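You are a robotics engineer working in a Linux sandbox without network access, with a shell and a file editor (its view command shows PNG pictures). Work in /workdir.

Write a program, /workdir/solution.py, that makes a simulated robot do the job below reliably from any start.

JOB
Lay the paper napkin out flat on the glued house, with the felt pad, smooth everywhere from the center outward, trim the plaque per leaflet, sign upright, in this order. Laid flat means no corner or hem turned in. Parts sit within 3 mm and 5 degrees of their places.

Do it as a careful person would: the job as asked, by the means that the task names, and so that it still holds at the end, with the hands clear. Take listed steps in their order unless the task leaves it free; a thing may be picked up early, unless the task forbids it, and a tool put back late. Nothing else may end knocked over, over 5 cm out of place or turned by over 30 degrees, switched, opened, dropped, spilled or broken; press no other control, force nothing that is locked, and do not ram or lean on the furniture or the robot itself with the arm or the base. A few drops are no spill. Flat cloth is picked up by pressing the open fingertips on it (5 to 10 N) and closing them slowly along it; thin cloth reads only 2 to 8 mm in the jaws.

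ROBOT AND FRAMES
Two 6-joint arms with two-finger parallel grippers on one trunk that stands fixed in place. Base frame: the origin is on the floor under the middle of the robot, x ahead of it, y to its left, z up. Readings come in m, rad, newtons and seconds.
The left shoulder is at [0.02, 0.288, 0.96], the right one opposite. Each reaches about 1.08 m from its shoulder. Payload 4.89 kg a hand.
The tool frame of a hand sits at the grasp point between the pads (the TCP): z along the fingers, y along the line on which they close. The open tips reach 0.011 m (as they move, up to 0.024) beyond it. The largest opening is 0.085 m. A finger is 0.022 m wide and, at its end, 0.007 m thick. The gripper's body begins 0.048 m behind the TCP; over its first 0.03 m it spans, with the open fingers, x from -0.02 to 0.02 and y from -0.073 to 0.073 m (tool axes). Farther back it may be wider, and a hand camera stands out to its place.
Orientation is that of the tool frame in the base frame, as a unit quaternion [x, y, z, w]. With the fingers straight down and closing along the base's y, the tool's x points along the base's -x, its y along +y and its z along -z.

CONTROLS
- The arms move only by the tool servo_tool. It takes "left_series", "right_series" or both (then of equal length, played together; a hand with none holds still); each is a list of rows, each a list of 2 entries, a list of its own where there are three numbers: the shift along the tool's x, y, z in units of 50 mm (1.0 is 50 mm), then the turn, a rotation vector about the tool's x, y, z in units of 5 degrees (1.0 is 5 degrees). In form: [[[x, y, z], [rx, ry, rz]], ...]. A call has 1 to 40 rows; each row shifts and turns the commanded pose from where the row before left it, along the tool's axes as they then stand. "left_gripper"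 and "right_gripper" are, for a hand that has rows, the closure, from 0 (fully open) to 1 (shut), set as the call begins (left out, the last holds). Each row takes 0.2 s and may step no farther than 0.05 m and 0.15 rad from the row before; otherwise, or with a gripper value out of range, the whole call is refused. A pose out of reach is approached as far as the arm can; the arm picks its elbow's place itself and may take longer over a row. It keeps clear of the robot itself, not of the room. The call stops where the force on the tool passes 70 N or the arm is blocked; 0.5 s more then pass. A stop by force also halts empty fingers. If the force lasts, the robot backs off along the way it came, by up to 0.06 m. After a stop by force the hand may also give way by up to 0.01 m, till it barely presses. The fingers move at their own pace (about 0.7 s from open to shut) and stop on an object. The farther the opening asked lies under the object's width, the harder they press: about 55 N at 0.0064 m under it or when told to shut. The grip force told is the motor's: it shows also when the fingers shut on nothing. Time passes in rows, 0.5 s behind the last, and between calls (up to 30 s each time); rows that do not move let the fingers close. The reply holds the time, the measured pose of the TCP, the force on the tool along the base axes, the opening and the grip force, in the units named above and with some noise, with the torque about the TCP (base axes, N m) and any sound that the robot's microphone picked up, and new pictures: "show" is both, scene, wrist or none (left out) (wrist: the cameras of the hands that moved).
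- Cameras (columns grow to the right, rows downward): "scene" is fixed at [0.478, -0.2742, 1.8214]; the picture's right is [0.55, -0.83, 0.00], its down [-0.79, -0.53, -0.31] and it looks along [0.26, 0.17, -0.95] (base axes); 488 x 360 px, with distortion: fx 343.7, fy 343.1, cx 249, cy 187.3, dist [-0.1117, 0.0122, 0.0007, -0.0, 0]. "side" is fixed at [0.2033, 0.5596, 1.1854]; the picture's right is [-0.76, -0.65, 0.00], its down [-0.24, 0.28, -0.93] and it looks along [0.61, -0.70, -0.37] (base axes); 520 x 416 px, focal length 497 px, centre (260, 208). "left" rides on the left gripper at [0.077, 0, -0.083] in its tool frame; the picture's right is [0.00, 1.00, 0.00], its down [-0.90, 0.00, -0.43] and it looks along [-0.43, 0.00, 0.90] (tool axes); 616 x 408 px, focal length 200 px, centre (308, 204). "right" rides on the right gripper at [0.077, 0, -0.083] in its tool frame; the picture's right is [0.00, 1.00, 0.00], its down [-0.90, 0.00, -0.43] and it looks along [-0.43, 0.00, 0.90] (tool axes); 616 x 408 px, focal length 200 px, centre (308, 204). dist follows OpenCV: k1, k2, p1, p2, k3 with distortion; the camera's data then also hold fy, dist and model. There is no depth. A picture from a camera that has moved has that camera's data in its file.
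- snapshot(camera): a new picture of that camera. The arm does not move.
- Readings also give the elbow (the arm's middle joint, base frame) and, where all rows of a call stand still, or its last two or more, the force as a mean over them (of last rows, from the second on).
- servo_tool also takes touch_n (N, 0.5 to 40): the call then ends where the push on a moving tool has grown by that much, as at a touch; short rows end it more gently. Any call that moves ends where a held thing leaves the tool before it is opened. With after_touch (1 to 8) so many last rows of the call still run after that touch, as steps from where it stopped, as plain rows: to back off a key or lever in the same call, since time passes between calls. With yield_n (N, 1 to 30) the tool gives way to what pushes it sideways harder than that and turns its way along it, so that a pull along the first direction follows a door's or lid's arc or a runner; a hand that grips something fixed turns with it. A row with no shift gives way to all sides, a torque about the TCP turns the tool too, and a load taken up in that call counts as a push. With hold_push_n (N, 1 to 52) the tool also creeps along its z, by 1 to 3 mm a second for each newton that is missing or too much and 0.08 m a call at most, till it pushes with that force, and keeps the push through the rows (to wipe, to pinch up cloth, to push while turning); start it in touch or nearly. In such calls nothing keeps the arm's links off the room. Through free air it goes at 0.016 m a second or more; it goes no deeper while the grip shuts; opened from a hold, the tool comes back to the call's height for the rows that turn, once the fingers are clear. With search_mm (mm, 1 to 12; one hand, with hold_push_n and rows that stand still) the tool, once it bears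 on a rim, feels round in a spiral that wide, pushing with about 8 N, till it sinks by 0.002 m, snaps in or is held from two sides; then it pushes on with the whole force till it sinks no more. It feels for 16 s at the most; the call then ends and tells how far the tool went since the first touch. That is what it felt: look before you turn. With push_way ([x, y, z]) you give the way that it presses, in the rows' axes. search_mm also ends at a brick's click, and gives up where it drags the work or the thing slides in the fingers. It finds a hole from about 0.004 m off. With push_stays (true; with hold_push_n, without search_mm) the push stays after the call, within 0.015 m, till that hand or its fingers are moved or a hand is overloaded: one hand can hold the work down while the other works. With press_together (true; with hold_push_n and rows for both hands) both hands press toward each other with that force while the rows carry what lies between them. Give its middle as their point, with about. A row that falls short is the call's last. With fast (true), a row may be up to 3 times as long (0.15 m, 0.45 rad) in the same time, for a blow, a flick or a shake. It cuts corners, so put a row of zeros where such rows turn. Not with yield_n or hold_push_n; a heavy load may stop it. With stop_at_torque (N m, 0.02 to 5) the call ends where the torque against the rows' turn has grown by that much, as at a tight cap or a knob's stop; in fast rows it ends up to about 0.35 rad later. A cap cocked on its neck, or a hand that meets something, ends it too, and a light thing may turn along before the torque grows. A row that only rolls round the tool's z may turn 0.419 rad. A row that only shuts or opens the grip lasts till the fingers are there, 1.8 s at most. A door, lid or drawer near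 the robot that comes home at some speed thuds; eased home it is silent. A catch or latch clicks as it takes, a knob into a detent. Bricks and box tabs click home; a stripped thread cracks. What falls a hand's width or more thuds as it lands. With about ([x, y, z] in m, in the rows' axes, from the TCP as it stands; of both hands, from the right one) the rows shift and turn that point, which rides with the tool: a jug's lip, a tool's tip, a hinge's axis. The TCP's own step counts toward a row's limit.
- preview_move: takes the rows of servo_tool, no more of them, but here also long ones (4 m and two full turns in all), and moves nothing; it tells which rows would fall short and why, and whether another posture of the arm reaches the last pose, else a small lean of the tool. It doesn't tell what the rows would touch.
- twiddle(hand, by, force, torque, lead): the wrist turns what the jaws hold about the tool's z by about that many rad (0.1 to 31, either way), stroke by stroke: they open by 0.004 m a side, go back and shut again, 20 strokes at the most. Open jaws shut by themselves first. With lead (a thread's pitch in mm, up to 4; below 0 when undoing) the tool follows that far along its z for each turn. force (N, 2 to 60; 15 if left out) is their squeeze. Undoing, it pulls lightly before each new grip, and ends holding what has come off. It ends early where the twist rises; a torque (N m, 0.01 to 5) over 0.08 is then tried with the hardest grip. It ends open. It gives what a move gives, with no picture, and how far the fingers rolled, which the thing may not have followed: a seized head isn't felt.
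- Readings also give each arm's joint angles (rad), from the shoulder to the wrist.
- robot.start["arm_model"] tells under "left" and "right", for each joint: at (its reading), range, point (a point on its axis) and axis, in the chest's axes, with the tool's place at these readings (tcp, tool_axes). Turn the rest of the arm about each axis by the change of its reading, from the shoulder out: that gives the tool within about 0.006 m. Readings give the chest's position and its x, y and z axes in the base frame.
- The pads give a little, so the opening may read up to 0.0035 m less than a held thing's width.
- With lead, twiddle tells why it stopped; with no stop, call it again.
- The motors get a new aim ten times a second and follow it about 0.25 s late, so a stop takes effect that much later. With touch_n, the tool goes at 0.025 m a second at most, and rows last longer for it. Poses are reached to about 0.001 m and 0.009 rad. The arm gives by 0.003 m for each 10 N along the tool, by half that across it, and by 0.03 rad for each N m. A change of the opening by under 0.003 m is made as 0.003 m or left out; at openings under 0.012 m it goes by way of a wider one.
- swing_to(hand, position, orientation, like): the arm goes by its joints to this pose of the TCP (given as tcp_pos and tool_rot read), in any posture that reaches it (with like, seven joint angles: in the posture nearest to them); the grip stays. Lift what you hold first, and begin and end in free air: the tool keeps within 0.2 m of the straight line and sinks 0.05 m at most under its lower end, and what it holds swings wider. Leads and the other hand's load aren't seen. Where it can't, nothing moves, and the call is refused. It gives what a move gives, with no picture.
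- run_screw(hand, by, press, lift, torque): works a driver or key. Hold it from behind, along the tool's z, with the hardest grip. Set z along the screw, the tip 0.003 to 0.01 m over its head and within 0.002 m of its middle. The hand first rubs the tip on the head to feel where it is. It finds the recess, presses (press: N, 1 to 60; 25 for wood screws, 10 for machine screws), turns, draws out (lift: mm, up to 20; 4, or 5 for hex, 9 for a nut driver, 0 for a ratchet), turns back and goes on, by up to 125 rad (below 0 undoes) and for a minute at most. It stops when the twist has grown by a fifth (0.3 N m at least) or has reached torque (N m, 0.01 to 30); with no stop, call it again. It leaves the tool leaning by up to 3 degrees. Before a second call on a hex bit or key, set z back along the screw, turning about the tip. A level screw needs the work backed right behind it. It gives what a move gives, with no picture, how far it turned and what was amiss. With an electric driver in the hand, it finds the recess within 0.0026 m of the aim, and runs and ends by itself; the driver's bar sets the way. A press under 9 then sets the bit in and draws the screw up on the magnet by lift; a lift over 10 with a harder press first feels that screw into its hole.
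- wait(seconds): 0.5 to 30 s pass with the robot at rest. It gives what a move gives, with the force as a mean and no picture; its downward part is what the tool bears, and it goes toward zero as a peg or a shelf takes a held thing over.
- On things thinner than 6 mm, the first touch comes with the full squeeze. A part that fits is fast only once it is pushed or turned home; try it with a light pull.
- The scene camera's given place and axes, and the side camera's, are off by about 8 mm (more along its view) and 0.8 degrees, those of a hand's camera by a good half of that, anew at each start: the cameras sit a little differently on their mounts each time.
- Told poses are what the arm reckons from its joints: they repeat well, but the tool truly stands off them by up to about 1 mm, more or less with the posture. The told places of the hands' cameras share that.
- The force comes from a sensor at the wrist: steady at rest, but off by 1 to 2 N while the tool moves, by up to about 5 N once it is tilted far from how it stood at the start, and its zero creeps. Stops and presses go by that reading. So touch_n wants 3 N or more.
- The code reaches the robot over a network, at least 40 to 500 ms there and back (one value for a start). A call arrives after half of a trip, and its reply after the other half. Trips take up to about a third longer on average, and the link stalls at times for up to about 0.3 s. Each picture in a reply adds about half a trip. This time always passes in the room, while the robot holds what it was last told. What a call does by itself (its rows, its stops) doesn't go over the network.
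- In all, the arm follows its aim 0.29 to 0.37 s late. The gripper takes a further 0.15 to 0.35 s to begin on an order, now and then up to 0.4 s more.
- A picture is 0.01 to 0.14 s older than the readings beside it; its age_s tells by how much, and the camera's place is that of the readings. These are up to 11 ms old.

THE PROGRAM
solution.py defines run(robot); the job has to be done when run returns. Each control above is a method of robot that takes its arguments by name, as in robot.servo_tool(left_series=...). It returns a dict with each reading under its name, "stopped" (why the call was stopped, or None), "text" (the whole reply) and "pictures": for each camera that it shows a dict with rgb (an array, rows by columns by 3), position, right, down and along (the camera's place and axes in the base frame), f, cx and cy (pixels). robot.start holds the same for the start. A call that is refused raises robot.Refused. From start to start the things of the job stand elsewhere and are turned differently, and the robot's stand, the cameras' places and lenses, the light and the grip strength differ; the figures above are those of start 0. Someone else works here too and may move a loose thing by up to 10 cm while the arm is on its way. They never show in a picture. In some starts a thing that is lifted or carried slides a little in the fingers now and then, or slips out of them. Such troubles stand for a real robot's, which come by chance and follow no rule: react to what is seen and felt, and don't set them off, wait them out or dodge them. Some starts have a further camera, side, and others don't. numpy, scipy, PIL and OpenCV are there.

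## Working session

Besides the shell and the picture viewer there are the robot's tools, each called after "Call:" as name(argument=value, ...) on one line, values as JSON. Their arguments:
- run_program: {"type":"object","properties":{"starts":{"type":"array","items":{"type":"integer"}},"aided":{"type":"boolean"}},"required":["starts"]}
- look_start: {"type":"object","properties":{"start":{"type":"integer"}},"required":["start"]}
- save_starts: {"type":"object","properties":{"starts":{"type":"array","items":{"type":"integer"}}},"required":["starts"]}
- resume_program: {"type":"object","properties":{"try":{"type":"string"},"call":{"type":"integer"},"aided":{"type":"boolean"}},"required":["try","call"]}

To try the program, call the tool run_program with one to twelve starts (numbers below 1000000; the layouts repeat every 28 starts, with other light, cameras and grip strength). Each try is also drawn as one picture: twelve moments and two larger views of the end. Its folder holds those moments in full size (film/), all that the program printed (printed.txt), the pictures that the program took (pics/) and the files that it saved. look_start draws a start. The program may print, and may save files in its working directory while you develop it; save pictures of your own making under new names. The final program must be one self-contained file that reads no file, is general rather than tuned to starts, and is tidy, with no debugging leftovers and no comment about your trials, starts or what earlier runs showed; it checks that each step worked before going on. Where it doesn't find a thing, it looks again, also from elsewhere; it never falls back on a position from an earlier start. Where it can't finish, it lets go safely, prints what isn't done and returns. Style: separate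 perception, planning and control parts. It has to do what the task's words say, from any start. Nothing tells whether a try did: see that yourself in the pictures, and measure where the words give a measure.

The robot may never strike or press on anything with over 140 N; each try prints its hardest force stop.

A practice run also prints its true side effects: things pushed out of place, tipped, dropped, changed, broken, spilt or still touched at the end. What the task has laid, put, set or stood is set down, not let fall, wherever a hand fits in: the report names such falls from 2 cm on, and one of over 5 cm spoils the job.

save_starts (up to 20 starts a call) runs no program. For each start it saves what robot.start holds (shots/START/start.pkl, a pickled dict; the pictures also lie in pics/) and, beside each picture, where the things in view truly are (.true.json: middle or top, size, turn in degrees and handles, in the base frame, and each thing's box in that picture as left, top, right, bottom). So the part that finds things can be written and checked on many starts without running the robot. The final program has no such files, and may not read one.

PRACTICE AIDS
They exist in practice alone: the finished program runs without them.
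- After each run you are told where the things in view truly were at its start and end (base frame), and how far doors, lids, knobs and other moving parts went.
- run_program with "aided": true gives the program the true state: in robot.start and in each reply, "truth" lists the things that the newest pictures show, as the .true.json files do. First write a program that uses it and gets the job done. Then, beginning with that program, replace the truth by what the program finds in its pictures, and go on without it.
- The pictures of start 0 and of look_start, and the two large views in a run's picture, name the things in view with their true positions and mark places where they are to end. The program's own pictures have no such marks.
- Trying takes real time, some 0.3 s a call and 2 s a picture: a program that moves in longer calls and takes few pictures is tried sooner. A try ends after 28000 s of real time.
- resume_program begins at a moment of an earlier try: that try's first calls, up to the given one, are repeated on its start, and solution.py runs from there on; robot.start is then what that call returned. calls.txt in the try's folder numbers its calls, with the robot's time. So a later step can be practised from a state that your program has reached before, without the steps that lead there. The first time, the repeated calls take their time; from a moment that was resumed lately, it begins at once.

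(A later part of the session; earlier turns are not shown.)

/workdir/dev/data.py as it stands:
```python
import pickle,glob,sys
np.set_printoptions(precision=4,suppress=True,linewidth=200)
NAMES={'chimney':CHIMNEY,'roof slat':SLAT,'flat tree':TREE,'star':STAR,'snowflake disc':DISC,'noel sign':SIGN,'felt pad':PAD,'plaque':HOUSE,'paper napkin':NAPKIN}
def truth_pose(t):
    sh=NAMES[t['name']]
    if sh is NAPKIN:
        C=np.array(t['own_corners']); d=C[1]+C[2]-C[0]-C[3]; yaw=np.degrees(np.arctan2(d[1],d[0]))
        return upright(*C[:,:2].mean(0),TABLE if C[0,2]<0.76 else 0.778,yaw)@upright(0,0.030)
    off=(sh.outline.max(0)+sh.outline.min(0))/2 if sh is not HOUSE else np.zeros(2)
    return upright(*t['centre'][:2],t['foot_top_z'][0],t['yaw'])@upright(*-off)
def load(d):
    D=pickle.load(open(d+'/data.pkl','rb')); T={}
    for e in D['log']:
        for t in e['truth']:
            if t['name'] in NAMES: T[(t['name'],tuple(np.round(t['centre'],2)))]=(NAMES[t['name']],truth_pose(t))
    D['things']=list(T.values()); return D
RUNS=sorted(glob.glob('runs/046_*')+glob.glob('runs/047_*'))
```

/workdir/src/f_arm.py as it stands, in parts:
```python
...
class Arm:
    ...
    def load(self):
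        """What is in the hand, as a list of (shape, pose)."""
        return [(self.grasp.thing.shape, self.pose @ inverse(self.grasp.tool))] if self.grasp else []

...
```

```bash
cd /workdir; cat src/a_head.py src/b_kit.py src/d_kin.py
```

```text
"""Lay and smooth the napkin on the plaque's house, then trim the plaque per leaflet.

The file has five parts: the kit and the hand as known beforehand, geometry, perception,
planning and control. Lengths are in metres and angles in degrees unless told otherwise.
A pose is a 4 x 4 matrix in the robot's base frame.
"""
import itertools
from contextlib import contextmanager, suppress
from dataclasses import dataclass, field, replace
from functools import cached_property, lru_cache, partial

import cv2
import numpy as np
from scipy import ndimage
from scipy.spatial import cKDTree
from scipy.spatial.transform import Rotation

MM = 0.001
UP = np.array([0.0, 0.0, 1.0])


class Trouble(Exception):
    """A step could not be done."""


class Slipped(Trouble):
    """A thing has slipped in, or out of, the hand that held it."""


# ======================================================================================
# Geometry
# ======================================================================================

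def pose_of(position=(0, 0, 0), rotation=np.eye(3)):
    pose = np.eye(4)
    pose[:3, :3], pose[:3, 3] = rotation, position
    return pose


def turned(vector):
    """The rotation matrix of a rotation vector in radians."""
    return cv2.Rodrigues(np.asarray(vector, float))[0]


def turn_of(rotation):
    """The rotation vector of a rotation matrix, in radians."""
    return Rotation.from_matrix(rotation[:3, :3]).as_rotvec()


def upright(x=0.0, y=0.0, z=0.0, yaw=0.0):
    return pose_of((x, y, z), turned(np.radians(yaw) * UP))


def yaw_of(pose):
    return heading(pose[:2, 0])


def tilt_of(pose):
    return np.degrees(np.arccos(np.clip(pose[2, 2], -1, 1)))


def inverse(pose):
    return pose_of(-pose[:3, :3].T @ pose[:3, 3], pose[:3, :3].T)


def transform(pose, points):
    return np.asarray(points) @ pose[:3, :3].T + pose[:3, 3]


def shifted(pose, shift):
    return pose_of(pose[:3, 3] + shift, pose[:3, :3])


def raised(pose, height):
    return shifted(pose, height * UP)


def backed(pose, length):
    """The pose of a hand that has gone back along its fingers."""
    return pose @ upright(z=-length)


def nudged(pose, step):
    """The pose after a shift and a turn (radians) in its own axes."""
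    return pose @ pose_of(step[:3], turned(step[3:6]))


def distance(a, b):
    return np.linalg.norm(a[:3, 3] - b[:3, 3])


def level_distance(a, b):
    return np.linalg.norm(a[:2, 3] - b[:2, 3])


def angle_between(a, b):
    return np.degrees(np.linalg.norm(turn_of(a[:3, :3].T @ b[:3, :3])))


def nearest_turned(poses, pose):
    """Of some poses, the one that is turned least from a given one."""
    return min(poses, key=lambda option: angle_between(option, pose))


def unit(vector):
    return vector / np.linalg.norm(vector, axis=-1, keepdims=True)


def at_height(points, z):
    return np.column_stack([points, np.broadcast_to(z, len(points))])


def heading(direction):
    return np.degrees(np.arctan2(direction[1], direction[0]))


def hand_down(yaw, lean=0.0):
    """Tool axes with the fingers down and the camera behind them as seen along the yaw.

    With a lean the fingers point that much forward and the camera comes down.
    """
    lean = turned([0, -np.radians(lean), 0])
    return turned(np.radians(yaw) * UP) @ lean @ np.diag([-1.0, 1.0, -1.0])


def leaning(direction, angle):
    """The rotation that swings what points down toward a level direction."""
    return turned(np.radians(angle) * unit(np.cross([*direction[:2], 0], UP)))


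def along_outline(outline, spacing):
    """Points round a polygon: its corners, and more between them so that none is far from the next."""
    return np.vstack([np.linspace(a, b, int(np.linalg.norm(b - a) / spacing) + 1, endpoint=False)
                      for a, b in zip(outline, np.roll(outline, -1, axis=0))])


def outline_distance(outline, points):
    """Distance of points in the plane from a polygon, negative inside it."""
    sides = np.roll(outline, -1, axis=0) - outline
    offset = points[:, None] - outline
    along = np.clip((offset * sides).sum(2) / (sides ** 2).sum(1), 0, 1)
    gap = np.linalg.norm(offset - along[..., None] * sides, axis=2).min(1)
    spans = (offset[..., 1] < 0) != (offset[..., 1] < sides[:, 1])
    left = (sides[:, 0] * offset[..., 1] > sides[:, 1] * offset[..., 0]) == (sides[:, 1] > 0)
    return np.where((spans & left).sum(1) % 2, -gap, gap)


# ======================================================================================
# The kit, as the leaflet draws it, and the hand
# ======================================================================================

TABLE = 0.740
BOARD_TOP = 18 * MM
HOUSE_TOP = 38 * MM
PEG_HEIGHT = 8 * MM


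def polygon(*corners):
    return np.array(corners, float) * MM


def rectangle(length, width):
    x, y = length / 2, width / 2
    return polygon((-x, -y), (x, -y), (x, y), (-x, y))


def mirrored(*right_half):
    """A polygon from its right half, listed from the bottom up."""
    return polygon(*right_half, *[(-x, y) for x, y in reversed(right_half) if x])


def rosette(radii, count):
    angles = np.pi / 2 + 2 * np.pi * np.arange(count) / count
    return np.resize(radii, count)[:, None] * np.column_stack([np.cos(angles), np.sin(angles)]) * MM


@dataclass(frozen=True, eq=False)
class Shape:
    """A prism on its own xy plane that looks the same after `symmetry` turns about z."""
    name: str
    outline: np.ndarray
    height: float
    colour: str
    symmetry: int = 1
    base: float = 0.0

    @property
    def radius(self):
        return np.linalg.norm(self.outline, axis=1).max()

    @property
    def corners(self):
        return np.vstack([at_height(self.outline, self.base), at_height(self.outline, self.height)])

    @property
    def turns(self):
        return [upright(yaw=360 * k / self.symmetry) for k in range(self.symmetry)]

    @property
    def overturned(self):
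        """The turn that swaps its top and bottom and keeps a mirrored outline."""
        return pose_of(self.height * UP, turned([0, np.pi, 0]))

    @cached_property
    def rests(self):
        """Its poses on a floor: upright, toppled onto each long side with its length along x, overturned."""
        rests = [np.eye(4)]
        hull = cv2.approxPolyDP(cv2.convexHull(np.float32(self.outline / MM)), 1, True)[:, 0] * MM
        for a, b in zip(hull, np.roll(hull, -1, axis=0)):
            if np.linalg.norm(b - a) > 40 * MM and self.height > 10 * MM:
                along = np.append(unit(b - a), 0)
                axes = np.array([along, -UP, np.cross(UP, along)])
                low, high = np.percentile(self.corners @ axes.T, (0, 100), axis=0)
                rests.append(pose_of(-low - (high - low) / 2 * (1 - UP), axes))
        return [*rests, self.overturned]

    @cached_property
    def top(self):
        """Points all over its top."""
        steps = np.arange(-self.radius, self.radius, max(4 * MM, self.radius / 25))
        grid = np.stack(np.meshgrid(steps, steps), axis=-1).reshape(-1, 2)
        inner = grid[outline_distance(self.outline, grid) < 0]
        return at_height(np.vstack([inner, along_outline(self.outline, 3 * MM)]), self.height)

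    @cached_property
    def sides(self):
        """Points round its sides, at heights where fingers meet them."""
        rim = along_outline(self.outline, 1.5 * MM)
        return np.vstack([at_height(rim, z) for z in (max(self.base, 4 * MM), self.height)])

    def upper_side(self, pose):
        """Points all over what shows of it from above when it has a pose."""
        levels = [1] if tilt_of(pose) < 10 else np.linspace(0, 1, 8)
        return transform(pose, np.vstack([self.top * (1, 1, level) for level in levels]))


GABLE = mirrored((54, -84), (54, 24), (0, 84))
BOARD = Shape("board", rectangle(268.5, 278.5), BOARD_TOP, "board")
HOUSE = Shape("house", GABLE, HOUSE_TOP, "white", base=BOARD_TOP)
NAPKIN = Shape("napkin", GABLE, 0.5 * MM, "checked")
PAD = Shape("felt pad", mirrored((21.5, -13.5), (23.5, -11.5), (23.5, 11.5), (21.5, 13.5)),
            37.5 * MM, "teal", 2, base=5.5 * MM)  # its handle, which stands on the felt
CHIMNEY = Shape("chimney", polygon((11, -38.5), (11, 38.5), (-11, 38.5), (-11, -14.5)),
                30 * MM, "red")
SLAT = Shape("roof slat", mirrored((42, -7), (57.5, 7)), 32 * MM, "dark")
TREE = Shape("tree", mirrored((8, -41), (8, -23), (25, -23), (11.5, 0), (19, 0), (8, 19), (13, 19),
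                              (0, 41)), 26 * MM, "green")
STAR = Shape("star", rosette((26, 13), 10), 20 * MM, "gold", 5)
DISC = Shape("snowflake disc", rosette((21,), 36), 20 * MM, "blue", 6)
SIGN = Shape("sign", rectangle(100, 26), 20 * MM, "cream")
HOLES = {SLAT: polygon((-26, 0), (26, 0)), TREE: polygon((0, -11), (0, 12)), STAR: polygon((0, 0))}
LETTERS = (polygon((-33, -8), (-33, 8), (-21, -8), (-21, 8)),
           polygon((-7.5, 8.5), (-13, 6), (-14.5, 0), (-13, -6), (-7.5, -8.5), (-2, -6), (-0.5, 0),
                   (-2, 6), (-7.5, 8.5)),
           polygon((17, 8), (7.5, 8), (7.5, 0), (14, 0), (7.5, 0), (7.5, -8), (17, -8)),
           polygon((26, 8), (26, -8), (36, -8)))


@dataclass(frozen=True, eq=False)
class Place:
    """Where a trimming belongs on the plaque, whose y points to the roof's ridge."""
    shape: Shape
    pose: np.ndarray


PLACES = [Place(shape, upright(x * MM, y * MM, BOARD_TOP, yaw)) for shape, x, y, yaw in (
    (CHIMNEY, 47.1, 93, 0), (SLAT, 34.8, 62.5, -48), (SLAT, -34.8, 62.5, 48), (TREE, 102, -51, 0),
    (TREE, -102, -51, 0), (DISC, 104, 98, 0), (STAR, -95, 98, 0), (SIGN, 0, -120, 0))]  # in order
LOOSE = (NAPKIN, PAD, CHIMNEY, STAR, DISC, SLAT, SLAT, TREE, TREE, SIGN)  # the plainest first


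@dataclass(frozen=True)
class Grip:
    """A way to take a thing, in its own axes and in millimetres."""
    x: float
    y: float
    yaw: float    # of the direction square to the line on which the fingers close
    width: float
    tips: float   # how high above its bottom the fingers end
    cost: float = 0.0


PINCH = Grip(0, 70, 90, 1.6, 0)
RIM_GRIP = Grip(0, 0, 0, 28, 5.1)  # the fingertips bear on the rim of the pad's felt
# Grips between two points cost much, for a part may turn in them and be squeezed out.
GRIPS = {PAD: [Grip(x, 0, 0, 28, 12, abs(x) / 10) for x in (0, -13, 13)],
         CHIMNEY: [Grip(0, 10.5, 90, 22, 8), Grip(0, 10.5, 90, 22, 22, 3), Grip(0, 27, 90, 22, 8, 3),
                   Grip(0, -4, 90, 22, 8, 3)],
         SLAT: [Grip(x, 0, 0, 14, 22.5, abs(x) / 30) for x in (0, -32, 35)],
         TREE: [*(Grip(0, -37 - back, 90, 16, 4, back / 10) for back in (0, 2, 4)), Grip(0, 4, 90, 38, 4, 3),
                Grip(12.5, 9, 21.3, 68.7, 4, 4), Grip(-12.5, 9, -21.3, 68.7, 4, 4)],
         STAR: [Grip(0, 3.6, 0, 44.8, 4), Grip(0, 4, 90, 49.5, 4, 1.5)],
         DISC: [Grip(0, 0, yaw, 42, 4) for yaw in (0, 20, 40)],
         SIGN: [Grip(x, 0, 0, 26, 4, abs(x) / 15) for x in (0, -20, 20)]}

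HANDS = ("left", "right")
FULL_OPENING = 85 * MM
CAMERA = np.array([77, 0, -83]) * MM


def other_hand(side):
    return HANDS[side == "left"]


def tip_reach(opening):
    """How far the fingertips stand beyond the TCP."""
    return np.interp(opening / MM, [0, 17, 25, 34, 42.5, 51, 59, 68, 77, 85],
                     [23.9, 24.3, 24.1, 23.4, 21.9, 20.6, 19.1, 16.8, 13.8, 10.9]) * MM


def hand_boxes(opening):
    """The hand as boxes in the tool frame, each by its low and high corner; finger pads first."""
    inner, tip = opening / 2 / MM, tip_reach(opening) / MM
    finger = [((-11, inner, tip - 38), (11, inner + 8, tip)),
              ((-11, inner, tip - 38), (11, inner + 13, tip - 10)),
              ((-14, inner, tip - 46), (14, inner + 18, tip - 34)),
              ((-14, inner, tip - 66), (14, inner + 31, tip - 45)),
              ((-20, 10 + max(inner - 25, 0), -95), (20, max(inner + 31, 66), tip - 60))]
    boxes = []
    for (x0, y0, z0), (x1, y1, z1) in finger:
        boxes += [((x0, y0, z0), (x1, y1, z1)), ((x0, -y1, z0), (x1, -y0, z1))]
    boxes += [((-20, -30, -80), (20, 30, -58)), ((-36, -48, -200), (36, 48, -70)),
              ((-59, -25, -130), (-30, 25, -72)), ((38, -22, -125), (100, 22, -75))]
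    return np.array(boxes, float) * MM


def box_corners(box):
    return np.array(list(itertools.product(*box.T)))


def box_points(box, spacing):
    """Points all over the faces of a box."""
    steps = [np.linspace(low, high, int((high - low) / spacing) + 2) for low, high in box.T]
    points = np.array(list(itertools.product(*steps)))
    return points[((points == box[0]) | (points == box[1])).any(1)]


# ======================================================================================
# Planning
# ======================================================================================

class Kinematics:
    """One arm in closed form: a waist, two long links in a plane, and a three-joint wrist."""

    def __init__(self, model, chest):
        points = np.array(model["point"]) + chest
        axes = np.array(model["axis"])
        tool = pose_of(np.array(model["tcp"]) + chest, np.array(model["tool_axes"]).T)
        self.shoulder = np.array([*points[0, :2], points[1, 2]])
        self.links = [np.linalg.norm(np.cross(points[j] - points[i], axes[1]))
                      for i, j in ((1, 3), (3, 4))]
        self.sideways = (points[6] - self.shoulder) @ axes[1]
        self.wrist_link = abs((points[6] - points[5]) @ axes[5])
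        self.tool_length = (tool[:3, 3] - points[5]) @ tool[:3, 2]
        self.roll_limit = np.degrees(model["range"][6][1])

    def _wrist(self, position, pointing):
        """The wrist's centre, the axis of the long links' joints, and the axis between them."""
        centre = position - self.tool_length * pointing
        x, y = centre[:2] - self.shoulder[:2]
        waist = np.arctan2(y, x) - np.arcsin(np.clip(self.sideways / np.hypot(x, y), -1, 1))
        hinge = np.array([-np.sin(waist), np.cos(waist), 0.0])
        return centre, hinge, unit(np.cross(pointing, hinge))

    def joints(self, pose):
        """The centres of the three wrist joints, from the tool inward."""
        centre, hinge, ahead = self._wrist(pose[:3, 3], pose[:3, 2])
        middle = centre - self.wrist_link * ahead
        return np.array([centre, middle, middle - self.sideways * hinge])

    def spare_reach(self, pose):
        return sum(self.links) - np.linalg.norm(self.joints(pose)[2] - self.shoulder)

    def roll(self, pose):
        """The last joint's angle from the middle of its range."""
        ahead = self._wrist(pose[:3, 3], pose[:3, 2])[2]
        return np.degrees(np.arctan2(ahead @ pose[:3, 1], -ahead @ pose[:3, 0]))

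    def reaches(self, pose, spare=12 * MM):
        return self.spare_reach(pose) > spare and abs(self.roll(pose)) < self.roll_limit - 5

    def between(self, start, end, share):
        """A pose on the straight way from start to end that keeps the last joint in its range."""
        position = start[:3, 3] + share * (end[:3, 3] - start[:3, 3])
        pointing = unit(start[:3, 2] + share * (end[:3, 2] - start[:3, 2]))
        roll = self.roll(start) + share * (self.roll(end) - self.roll(start))
        ahead = self._wrist(position, pointing)[2]
        x = -turned(np.radians(roll) * pointing) @ ahead
        return pose_of(position, np.column_stack([x, np.cross(pointing, x), pointing]))
```

```bash
cd /workdir; cat src/f_arm.py src/i_trim.py src/j_run.py; cat dev/debug.py
```

```text
# ======================================================================================
# Control
# ======================================================================================

ROW_TIME = 0.2
STILL = [[0, 0, 0], [0, 0, 0]]


class Link:
    """The robot and its newest readings."""

    def __init__(self, robot):
        self.robot = robot
        self.readings = dict(robot.start)

    def servo(self, **arguments):
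        try:
            reply = self.robot.servo_tool(**arguments)
        except self.robot.Refused as refusal:
            raise Trouble(f"a move was refused: {refusal}") from refusal
        self.readings.update(reply)
        return reply["stopped"] or ""


class Arm:
    """Moves one hand and takes pictures with its camera."""

    def __init__(self, link, side):
        start = link.robot.start
        self.link, self.side = link, side
        self.kinematics = Kinematics(start["arm_model"][side], np.array(start["chest position"]))
        self.eye = Eye(inverse(self.pose) @ camera_pose(start["pictures"][side]))
        self.grasp = None

    def reading(self, name):
        return self.link.readings[f"{self.side}_{name}"]

    @property
    def pose(self):
        rotation = Rotation.from_quat(self.reading("tool_rot")).as_matrix()
        return pose_of(self.reading("tcp_pos"), rotation)

    @property
    def opening(self):
        return self.reading("width")

    @property
    def squeeze(self):
        return self.reading("finger_force")

    @property
    def holds(self):
        """Whether the fingers still press on something as wide as what they took."""
        width = self.grasp.width
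        if self.grasp.light:
            return self.squeeze > 0.8 or self.opening > width - 0.25 * MM
        return max(width - 6 * MM, 0.8 * MM) < self.opening < width + 6 * MM

    @property
    def holds_lightly(self):
        return self.opening < self.grasp.width + 0.8 * MM and self.squeeze < 9

    @property
    def load(self):
        """What is in the hand, as a list of (shape, pose)."""
        return [(self.grasp.thing.shape, self.pose @ inverse(self.grasp.tool))] if self.grasp else []

    def look(self):
        picture = self.link.robot.snapshot(camera=self.side)["pictures"][self.side]
        return View(picture, self.eye, self.opening)

    def rows_to(self, goal, speed, turn=0.14):
        """Rows that lead straight to a pose; none turns by more than so many radians."""
        start = self.pose
        for count in itertools.count(int(distance(start, goal) / speed / ROW_TIME) + 1):
            poses = [self.kinematics.between(start, goal, k / count) for k in range(1, count + 1)]
            steps = [inverse(a) @ b for a, b in zip([start, *poses], poses)]
            if max(np.linalg.norm(turn_of(step)) for step in steps) < min(turn, 0.06 + 0.6 * speed):
                return [[list(step[:3, 3] / 0.05), list(np.degrees(turn_of(step)) / 5)] for step in steps]

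    def play(self, rows, opening=None, **options):
        """Runs the rows and tells whether they ended at a touch."""
        if opening is not None:
            options[self.side + "_gripper"] = float(np.clip(1 - opening / FULL_OPENING, 0, 1))
        for first in range(0, len(rows), 40):
            stopped = self.link.servo(**{self.side + "_series": rows[first:first + 40]}, **options)
            if self.grasp and not self.holds:
                raise Slipped(f"the {self.grasp.thing.shape.name} slipped from the {self.side} hand")
            if "left the tool" in stopped:
                return False
            if stopped and not {"touch_n", "search_mm"} & set(options):
                raise Trouble(f"the {self.side} arm was stopped: {stopped}")
            if stopped:
                return True
        return False

    def move(self, goal, speed=0.2, opening=None, within=3 * MM):
        """Goes straight to a pose, and corrects what is left of the way if that is too much."""
        for attempt in range(3):
            there = distance(self.pose, goal) < within and angle_between(self.pose, goal) < 500 * within
            if there and (attempt or opening is None):
                return
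            self.play(self.rows_to(goal, speed) + [STILL], opening)
        if distance(self.pose, goal) > 10 * MM:
            raise Trouble(f"the {self.side} arm doesn't get where it is sent")

    def rise(self, height, speed=0.08):
        self.move(raised(self.pose, height), speed)

    def set_opening(self, opening):
        """Opens or shuts the fingers; they are told again if they were halted on their way."""
        for _ in range(4):
            self.play([STILL] * 5, opening)
            if not self.link.readings["stopped"]:
                break

    def close_gently(self, width):
        """Shuts the fingers on a thing of that width with about 2 N; tells whether that worked.

        Fingertips that catch on a wider foot are brought a little higher.
        """
        asked = width - 0.8 * MM
        for _ in range(6):
            self.set_opening(asked)
            note("gentle", "%.2f" % (asked / MM), self.opening, self.squeeze)
            caught = self.opening > width + 0.3 * MM
            if not caught and 1.0 < self.squeeze < 3.2:
                return True
            asked += 0 if caught else 0.08 * MM * np.sign(self.squeeze - 2.0)
            self.set_opening(asked + 6 * MM)
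            if caught:
                self.play(self.rows_to(raised(self.pose, 1 * MM), 0.01))
        return False

    def feel_to(self, goal, force, speed=0.01):
        """Goes slowly toward a pose and tells whether something was touched on the way."""
        return self.play(self.rows_to(goal, speed), touch_n=force)

    def press(self, force, seconds, **options):
        """Presses straight down."""
        self.press_along(force, [STILL] * round(seconds / ROW_TIME), **options)

    def press_along(self, force, rows, **options):
        self.play(rows, hold_push_n=force, push_way=list(-self.pose[2, :3]), **options)




class Trimmer:
    """Pushes the trimmings onto their pegs."""

    def __init__(self, hands):
        self.hands, self.bench, self.planner = hands, hands.bench, hands.planner

    def aims(self, place, side="left"):
        return aims_at(place.shape, self.bench.plaque[side] @ place.pose)

    def fill(self, place):
        """Fills a place, and any earlier one that its part has left."""
        for _ in range(6):
            place_now = next(other for other in PLACES if other not in self.bench.fitted)
            thing = min(self.bench.things(place_now.shape), key=lambda thing: (
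                not thing.upset, self.planner.transfer(thing, self.aims(place_now))[0]))
            side = self.hands.persist(self.push_on, thing, place_now)
            if side:
                self.bench.loose.remove(thing)
                self.bench.fitted.append(place_now)
                self.review(side)
            if len(self.bench.fitted) > PLACES.index(place):
                return
        raise Trouble(f"the {place_now.shape.name} doesn't go into its place")

    def review(self, side):
        """Looks whether all fitted parts sit; one that doesn't in two near views is loose again."""
        doubts = dict.fromkeys(reversed(self.bench.fitted), 0)
        while doubts:
            place = next(iter(doubts))
            plaque, view = self.hands.follow_plaque(side, (0.22, 0.18)[doubts[place]], 0.6 * place.pose[:2, 3])
            doubts[place] += 1
            doubts = {other: count for other, count in doubts.items()
                      if not sits(other, plaque, view, self.bench.fitted)}
            if doubts.get(place) == 2:
                note("ASTRAY", place.shape.name)
                del doubts[place]
                self.bench.fitted.remove(place)
                self.bench.loose.append(Thing(place.shape, plaque @ place.pose, upset=True))

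    def push_on(self, thing, place):
        """Gives the side of the hand that got the part home, or None if it has to be taken anew."""
        arm = self.hands.fetch(thing, self.aims(place))
        for _ in range(2):
            cost, aim = self.planner.best_aim(arm.grasp, self.aims(place, arm.side))
            if cost == np.inf:
                break
            if self.insert(arm, place, aim.pose):
                thing.pose, thing.upset = self.bench.plaque[arm.side] @ place.pose, True
                self.hands.let_go(arm, arm.grasp)
                return arm.side if self.press_home(arm, place) else None
            arm.rise(HOVER, 0.04)
            self.hands.check_hold(arm, self.hands.follow_plaque(arm.side)[1])
        self.hands.put_aside(arm, self.aims(place))
        return None

    def hand_at(self, arm, pose, planned):
        """The pose of the hand when the part in it has a pose on the plaque, turned about as planned."""
        aims = aims_at(arm.grasp.thing.shape, self.bench.plaque[arm.side] @ pose)
        return nearest_turned([aim.pose for aim in aims], planned) @ arm.grasp.tool

    def insert(self, arm, place, planned):
        """Lowers the part in hand onto its pegs and presses it home; tells whether it went."""
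        way_in = partial(self.hand_at, arm, self.planner.way_in(place), planned)
        self.hands.hover(arm, way_in)
        seat, beside = self.hand_at(arm, place.pose, planned), way_in()
        arm.move(raised(beside, HOVER - 4 * MM), 0.03, within=1 * MM)
        if arm.feel_to(raised(beside, 17 * MM), 4, 0.012):
            note("bump", feel(arm, seat))
            return False
        arm.move(raised(seat, 16 * MM), 0.02, within=0.5 * MM)
        arm.feel_to(seat, 4)
        note("touch", feel(arm, seat))
        for search, slack in (({}, 3 * MM), ({"search_mm": 4}, 5.5 * MM)):
            arm.press(12, 1.6, **search)
            note("press", search, feel(arm, seat))
            if arm.pose[2, 3] < seat[2, 3] + slack:
                arm.press(3, 1.0)
                return True
        return False

    def press_home(self, arm, place):
        """Presses on a part with the shut fingers; tells whether its top is then as low as it should be."""
        pose = self.planner.pressing(arm.side, place, arm.pose)
        self.hands.travel(arm, raised(pose, 13 * MM), 0.0, 0.1)
        if arm.feel_to(raised(pose, -4 * MM), 4, 0.012):
            arm.press(10, 1.0)
        excess = arm.pose[2, 3] - pose[2, 3]
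        note("home", feel(arm, pose))
        arm.rise(HOVER)
        return abs(excess) < 2.5 * MM


def run(robot):
    """Does the steps of the job in their order, and tells which are left if one of them fails."""
    hands = Hands(robot)
    left = ["laying the napkin", "smoothing it", *(f"fitting the {place.shape.name}" for place in PLACES)]
    try:
        hands.survey()
        paperer, trimmer = Paperer(hands), Trimmer(hands)
        steps = [paperer.lay, paperer.smooth, *(partial(trimmer.fill, place) for place in PLACES)]
        for step in steps:
            step()
            left.pop(0)
    except Trouble as trouble:
        print(f"Stopped: {trouble}. Not done: {', '.join(left)}.")
        note("TROUBLE", trouble)
    else:
        print("The napkin is laid and smoothed, and the plaque is trimmed.")
    hands.withdraw()
import pickle
np.set_printoptions(precision=1,suppress=True,linewidth=200)
SPY=[0]; TRUTH={}; LOG=[]; CLOCK=[0]; NOTES=open('notes.txt','w')
NAMES={'chimney':CHIMNEY,'roof slat':SLAT,'flat tree':TREE,'star':STAR,'snowflake disc':DISC,'noel sign':SIGN,'felt pad':PAD,'plaque':HOUSE,'paper napkin':NAPKIN}
def note(*a): print('%4.0f p%d'%(CLOCK[0],len(LOG)),*a,file=NOTES,flush=True)
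def brief(d): return '(%.1f %.1f %.1f | %.1f %.1f %.1f)'%(*d[:3,3]*1e3,*np.degrees(turn_of(d)))
def truth_pose(t):
    sh=NAMES[t['name']]
    if sh is NAPKIN:
        C=np.array(t['own_corners']); d=C[1]+C[2]-C[0]-C[3]; yaw=np.degrees(np.arctan2(d[1],d[0]))
        return upright(*C[:,:2].mean(0),C[:,2].min(),yaw)@upright(0,0.030)
    off=(sh.outline.max(0)+sh.outline.min(0))/2 if sh is not HOUSE else np.zeros(2)
    return upright(*t['centre'][:2],t['foot_top_z'][0],t['yaw'])@upright(*-off)
def truth_error(shape,pose):
    T=[t for t in TRUTH.get('now',[]) if NAMES.get(t['name']) is shape]
    if not T: return ''
    t=min(T,key=lambda t:distance(truth_pose(t),pose)); d=inverse(truth_pose(t))@pose; per=360/shape.symmetry
    return '[%.1f %.1f %.1f yaw%.1f tilt%s]'%(*(pose-truth_pose(t))[:3,3]*1e3,(yaw_of(d)+per/2)%per-per/2,t.get('tilt'))
def truth_place(shape,place):
    return truth_error(shape,truth_pose(TRUTH['plaque'])@place) if 'plaque' in TRUTH else ''
def napkin_truth():
    T=[t for t in TRUTH.get('now',[]) if t['name']=='paper napkin']
    if not T or 'plaque' not in TRUTH: return ''
    t=T[0]; P=truth_pose(TRUTH['plaque']); Q=transform(inverse(P),t['own_corners'])*1e3; d=inverse(P)@truth_pose(t)
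    return 'nap d%s rot%.0f L%s z%s top%.0f open%s'%(d[:2,3]*1e3,yaw_of(d),np.round(np.linalg.norm(Q-np.roll(Q,-1,0),axis=1)-108).astype(int),np.round(Q[:,2]-38).astype(int),t['top_z']*1e3-778,t['lies_open'])
def feel(arm,seat):
    r=arm.link.readings; snd=[l for l in r['text'].split('\n') if 'sound' in l or 'click' in l or 'heard' in l]
    return '%s rot%.1f F%s %s'%((arm.pose-seat)[:3,3]*1e3,angle_between(arm.pose,seat),np.array(arm.reading('ft_force')),snd or '')
class Spy:
    def __init__(s,r): SPY[0]=s; s.r=r; s.start=r.start; s.Refused=r.Refused; s.see(r.start)
    def see(s,r):
        if r.get('truth'):
            TRUTH['now']=r['truth']
            for t in r['truth']:
                if t['name']=='plaque': TRUTH['plaque']=t
        CLOCK[0]=r.get('clock',CLOCK[0]); return r
    def snapshot(s,**k): return s.see(s.r.snapshot(**k))
    def servo_tool(s,**k):
        r=s.see(s.r.servo_tool(**k))
        if r['stopped'] and 'as much as' not in r['stopped']: note('STOP',r['stopped'])
        if 'thud' in r['text']: note('THUD')
        return r
_look=Arm.look
def look(self):
    v=_look(self); LOG.append(dict(side=self.side,rgb=cv2.imencode('.png',v.rgb.astype(np.uint8))[1],told=v.told,f=v.focal,c=v.centre,opening=v.opening,truth=(TRUTH.get('now') or [])+[TRUTH['plaque']]*('plaque' in TRUTH),eye=self.eye.__dict__,
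        held=self.grasp and (self.grasp.thing.shape.name,self.grasp.tool.copy()))); return v
Arm.look=look
_run=run
def run(robot):
    try: _run(Spy(robot))
    finally: pickle.dump(LOG,open('log.pkl','wb'))
def peek(do):
    if not do: return ''
    for cam in ('scene','left','right'):
        SPY[0].snapshot(camera=cam); s=napkin_truth()
        if s: return s
    return ''
```

```bash
cd /workdir; head -8 runs/088_start121/notes.txt | cut -c1-700; echo ...; tail -30 runs/088_start121/notes.txt | cut -c1-220
```

```text
  31 p11 calib left 0.71 [0.9 -1.2 0.0 yaw-0.6 tilt0]
  57 p16 calib right 0.69 [0.9 -2.3 0.0 yaw-0.5 tilt0]
  57 p16 [('napk', '[1.0 -1.3 0.0 yaw0.1 tiltNone]'), ('felt', '[1.2 -0.6 0.0 yaw-1.0 tilt0]'), ('chim', '[0.3 -2.4 0.0 yaw-0.5 tilt0]'), ('star', '[0.9 -3.2 0.0 yaw-0.4 tilt0]'), ('snow', '[1.3 -0.5 0.0 yaw-14.7 tilt0]'), ('roof', '[1.2 -2.6 0.0 yaw-0.2 tilt0]'), ('roof', '[0.6 -2.4 0.0 yaw0.0 tilt0]'), ('tree', '[1.0 -2.1 0.0 yaw-0.4 tilt0]'), ('tree', '[0.5 -2.0 0.0 yaw-0.2 tilt0]'), ('sign', '[1.5 -0.8 0.0 yaw179.7 tilt0]')]
  73 p16 draw [-14.   8.   0.] [ 1.5 -1.4  0.5] rot0.3 F[ 2.6 -2.2  1.4] 
  78 p17 follow right 0.83 (11.4 -5.1 0.0 | 0.0 0.0 -0.1) [0.9 -2.4 0.0 yaw0.4 tilt0] nap d[ 112.3 -207.9] rot95 L[0 0 0 1] z[-38 -38 -38 -37] top-35 open1.0
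  86 p18 again napkin [('0.89 t0', '[1.1 -1.0 0.0 yaw0.2 tiltNone]'), ('0.34 t0', '[-79.9 -0.8 0.0 yaw-179.8 tiltNone]')]
  86 p18 swivel left 90 [array([132. ,  -0.3]), array([132. ,  23.7])] cost 201
  90 p19 there napkin 0.86 (-0.1 -0.2 0.0 | 0.0 0.0 0.0) [0.9 -0.8 0.0 yaw0.2 tiltNone]
...
1226 p101 grip 0.0451 46.2 [ 0.5 -0.  -0.1] rot0.2 F[-0.1  0.9  0.4] 
1227 p102 held star 0.85 0.86 (0.3 1.9 -0.0 | -0.0 -0.0 2.3) (-0.1 1.5 -0.7 | -1.0 0.8 2.4)
1227 p102   true [0.7 -1.7 -0.1 yaw0.3 tilt0]
1230 p103 held star 0.86 0.85 (0.0 0.0 -0.0 | -0.0 -0.0 0.2) (-0.7 -0.3 -1.3 | 0.0 -0.1 0.2)
1230 p103   true [0.1 -2.1 0.1 yaw0.2 tilt0]
1230 p103 near 0.37 (0.3 0.0 0.0 | 0.0 0.0 -0.1)
1240 p103 touch [-0.   0.2  7.9] rot0.3 F[-0.8  0.6  1. ] 
1242 p103 press {} [-0.   0.2  7.9] rot0.3 F[-3.  -0.1 11.9] 
1247 p103 STOP stopped in row 8 (right hand): it sank and bears again, or is held from two sides; the commanded pose is now the measured one
1247 p103 press {'search_mm': 4} [-2.4  2.4 -0.2] rot0.2 F[-1.3  0.8  1.8] 
1260 p103 home [ 0.8  1.  -0.1] rot0.0 F[-3.   2.2 10.1] 
1266 p104 follow right 0.56 (0.1 0.4 0.0 | 0.0 0.0 0.0) [0.8 -2.7 0.0 yaw0.0 tilt0] nap d[-1.9 -0. ] rot-1 L[ -2  -7 -12  -2] z[0 6 9 1] top9 open1.0
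1266 p104   sits star 0.77 82 (-0.1 0.0 0.0 | 0.0 0.0 -0.1) [-0.8 -0.3 0.0 yaw-0.0 tilt0]
1266 p104   sits snow 0.00 0 (0.0 0.0 0.0 | 0.0 0.0 -0.0) [-0.6 -0.5 0.0 yaw0.0 tilt0]
1266 p104   sits tree 0.00 0 (0.0 0.0 0.0 | 0.0 0.0 -0.0) [-0.2 1.0 0.0 yaw-1.0 tilt0]
1266 p104   sits tree 0.80 92 (-0.2 -0.2 0.0 | 0.0 0.0 0.0) [-0.7 -0.2 0.0 yaw0.0 tilt0]
1266 p104   sits roof 0.31 55 (0.0 -0.1 0.0 | 0.0 0.0 0.0) [0.4 0.2 0.0 yaw0.0 tilt0]
1266 p104   sits roof 0.84 16 (0.0 -0.3 0.0 | 0.0 0.0 0.2) [-0.1 0.1 0.0 yaw-1.0 tilt0]
1266 p104   sits chim 0.77 30 (-0.4 -1.5 0.0 | 0.0 0.0 0.1) [-0.5 -0.5 0.0 yaw0.0 tilt0]
1268 p105 follow right 0.62 (0.0 -0.5 0.0 | 0.0 0.0 0.1) [0.8 -2.2 0.0 yaw0.1 tilt0] nap d[-1.9 -0. ] rot-1 L[ -2  -7 -12  -2] z[0 6 9 1] top9 open1.0
1268 p105   sits snow 0.90 86 (0.3 -0.3 0.0 | 0.0 0.0 -0.2) [-0.6 -0.5 0.0 yaw0.0 tilt0]
1268 p105   sits tree 0.76 115 (0.1 0.4 0.0 | 0.0 0.0 0.2) [-0.2 1.0 0.0 yaw-1.0 tilt0]
1268 p105   sits roof 0.86 46 (0.1 0.0 0.0 | 0.0 0.0 -0.1) [0.4 0.2 0.0 yaw0.0 tilt0]
1276 p106 again sign [('0.53 t0', '[-74.0 65.9 0.0 yaw-17.1 tilt0]'), ('0.53 t0', '[-74.2 11.0 0.0 yaw-17.2 tilt0]')]
1279 p107 again sign [('0.44 t90', '[-120.3 -61.9 13.0 yaw72.8 tilt0]'), ('0.44 t90', '[-120.3 -61.9 13.0 yaw-107.2 tilt0]')]
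1296 p110 again sign [('0.12 t90', '[-169.1 -154.2 13.0 yaw72.8 tilt0]'), ('0.12 t90', '[-169.1 -154.2 13.0 yaw-107.2 tilt0]')]
1296 p110 upset 0.16 0.18 [-169.3 -165.1 0.0 yaw-107.3 tilt0] [-168.6 -156.4 12.4 yaw73.3 tilt0] 0 72
1316 p116 again sign [('0.42 t0', '[414.9 114.5 0.0 yaw-20.5 tilt0]'), ('0.39 t0', '[397.0 -210.0 0.0 yaw158.3 tilt0]')]
1324 p117 again sign [('0.38 t90', '[456.0 148.2 13.0 yaw-99.6 tilt0]'), ('0.38 t90', '[456.0 148.2 13.0 yaw80.4 tilt0]')]
1324 p117 TROUBLE a spot is out of sight
```

```bash
cd /workdir; ls runs/088_start121; cat dev/sh2.py dev/lib.py; python3 - <<'E'
import pickle
L=pickle.load(open('runs/088_start121/log.pkl','rb'))
last=None
for i,v in enumerate(L):
    for t in v['truth']:
        if t['name']=='noel sign':
            s=(tuple(round(x,3) for x in t['centre']),t['yaw'])
            if s!=last: print(i,s); last=s
E
python3 dev/sh2.py 3 088_start121:16,104,106,107,108,110
```

```text
calls.txt
film
film.png
log.pkl
notes.txt
pics
printed.txt
solution.py
exec(open('/workdir/dev/lib.py').read())
ims=[]; cache={}
for a in sys.argv[2:]:
    run,ps=a.split(':')
    V=cache.setdefault(run,None) or logviews(run); cache[run]=V
    for p in map(int,ps.split(',')):
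        v=V[p-1]; th=[(SHAPES[v.held[0]],v.tool@inverse(v.held[1]))] if v.held else []
        v.rgb=255*(v.rgb/255)**.75
        im=overlay(v,th,1,False)[:330,58:558].copy(); cv2.putText(im,'%s p%d'%(run[9:],p),(5,20),0,0.6,(0,255,0),2); ims.append(im)
sheet(ims,int(sys.argv[1]))
import glob as _g
exec(''.join(open(f).read() for f in sorted(_g.glob('/workdir/src/[a-e]_*.py')))+open('/workdir/dev/data.py').read())
import time
def mkviews(D):
    eyes={}; V=[]
    for e in D['log']:
        h=e['side']
        if h not in eyes: eyes[h]=Eye(inverse(e['tool'])@camera_pose(e['picture']))
        v=View(e['picture'],eyes[h],e['opening']); v.tag=e['tag']; v.side=h; V.append(v)
    for h in eyes: eyes[h].wood=table_tint([v for v in V if v.side==h and v.tag=='survey'])
    return eyes,V
def err(shape,p,T):
    d=inverse(T)@p; per=360/shape.symmetry
    return d[:2,3]*1e3,(yaw_of(d)+per/2)%per-per/2
def calibrated(D,show=False):
    eyes,V=mkviews(D); P={}; I=np.eye(4)
    f=sightings(HOUSE,[v for v in V if v.tag=='survey'],WORKTOP,count=2)[0]
    for h in HANDS:
        g=fit_pose([(HOUSE,I)],f.pose,[v for v in V if v.side==h and v.tag=='calib'],searches=(16,8,4,2),calibrate=True)
        g=fit_pose([(HOUSE,I),(BOARD,I)],g.pose,[v for v in V if v.side==h and v.tag in('calib','survey')],searches=(4,2,2),calibrate=True)
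        P[h]=g.pose; T=[T for s,T in D['things'] if s is HOUSE][0]
        if show: print(h,eyes[h].wood.round(2),'%.2f %.2f'%(f.support,g.support),'cam',(eyes[h].error[:3,3]*1e3).round(1),np.degrees(turn_of(eyes[h].error)).round(2),'house',np.round(g.pose[:2,3]*1e3-T[:2,3]*1e3,1),'%.2f'%err(HOUSE,g.pose,T)[1])
    return eyes,V,P
def cached(d):
    import os
    if not os.path.exists(d+'/cal.pkl'):
        D=load(d); eyes,V,P=calibrated(D); pickle.dump(({h:eyes[h].error for h in eyes},P),open(d+'/cal.pkl','wb'))
    D=load(d); eyes,V=mkviews(D); E,P=pickle.load(open(d+'/cal.pkl','rb'))
    for h in eyes: eyes[h].error=E[h]
    return D,eyes,V,P
def overlay(v,things,s=2,mask=True):
    im=cv2.resize(v.rgb[...,::-1].astype(np.uint8),None,fx=s,fy=s,interpolation=cv2.INTER_CUBIC); cl=v.clear()
    if mask:
        c,_=cv2.findContours(cv2.resize(v.clear(0),None,fx=s,fy=s,interpolation=cv2.INTER_NEAREST),cv2.RETR_LIST,cv2.CHAIN_APPROX_NONE); cv2.drawContours(im,c,-1,(0,255,255),1)
    for sh,T in things:
        for p in contour(sh,T,v,cl)[1]: cv2.circle(im,tuple(np.round((p*s-0.5)*16).astype(int)),12,(255,0,255),-1,shift=4)
    return im
def sheet(ims,cols,name='v/a.png'):
    H=max(i.shape[0] for i in ims); W=max(i.shape[1] for i in ims); M=np.zeros((-(-len(ims)//cols)*H,cols*W,3),np.uint8)
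    for k,i in enumerate(ims): M[k//cols*H:k//cols*H+i.shape[0],k%cols*W:k%cols*W+i.shape[1]]=i if i.ndim==3 else i[...,None]
    cv2.imwrite('/workdir/'+name,M)
SHAPES={s.name:s for s in NAMES.values()}
def logviews(d):
    V=[]
    for e in pickle.load(open(glob.glob('/workdir/runs/'+d)[0]+'/log.pkl','rb')):
        v=View.__new__(View); t=e['told']
        View.__init__(v,dict(rgb=cv2.imdecode(e['rgb'],1),position=t[:3,3],right=t[:3,0],down=t[:3,1],along=t[:3,2],f=e['f'],cx=e['c'][0],cy=e['c'][1]),Eye(**e['eye']),e['opening'])
        v.side=e['side']; v.truth=e['truth']; v.held=e['held']; V.append(v)
    return V
class logviews:
    def __init__(s,d): s.L=pickle.load(open(glob.glob('/workdir/runs/'+d)[0]+'/log.pkl','rb'))
    def __len__(s): return len(s.L)
    def __getitem__(s,i):
        if isinstance(i,slice): return [s[k] for k in range(*i.indices(len(s.L)))]
        e=s.L[i]; v=View.__new__(View); t=e['told']
        View.__init__(v,dict(rgb=cv2.imdecode(e['rgb'],1),position=t[:3,3],right=t[:3,0],down=t[:3,1],along=t[:3,2],f=e['f'],cx=e['c'][0],cy=e['c'][1]),Eye(**e['eye']),e['opening'])
        v.side=e['side']; v.truth=e['truth']; v.held=e['held']; return v
0 ((0.665, 0.027, 0.75), -73.0)
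```

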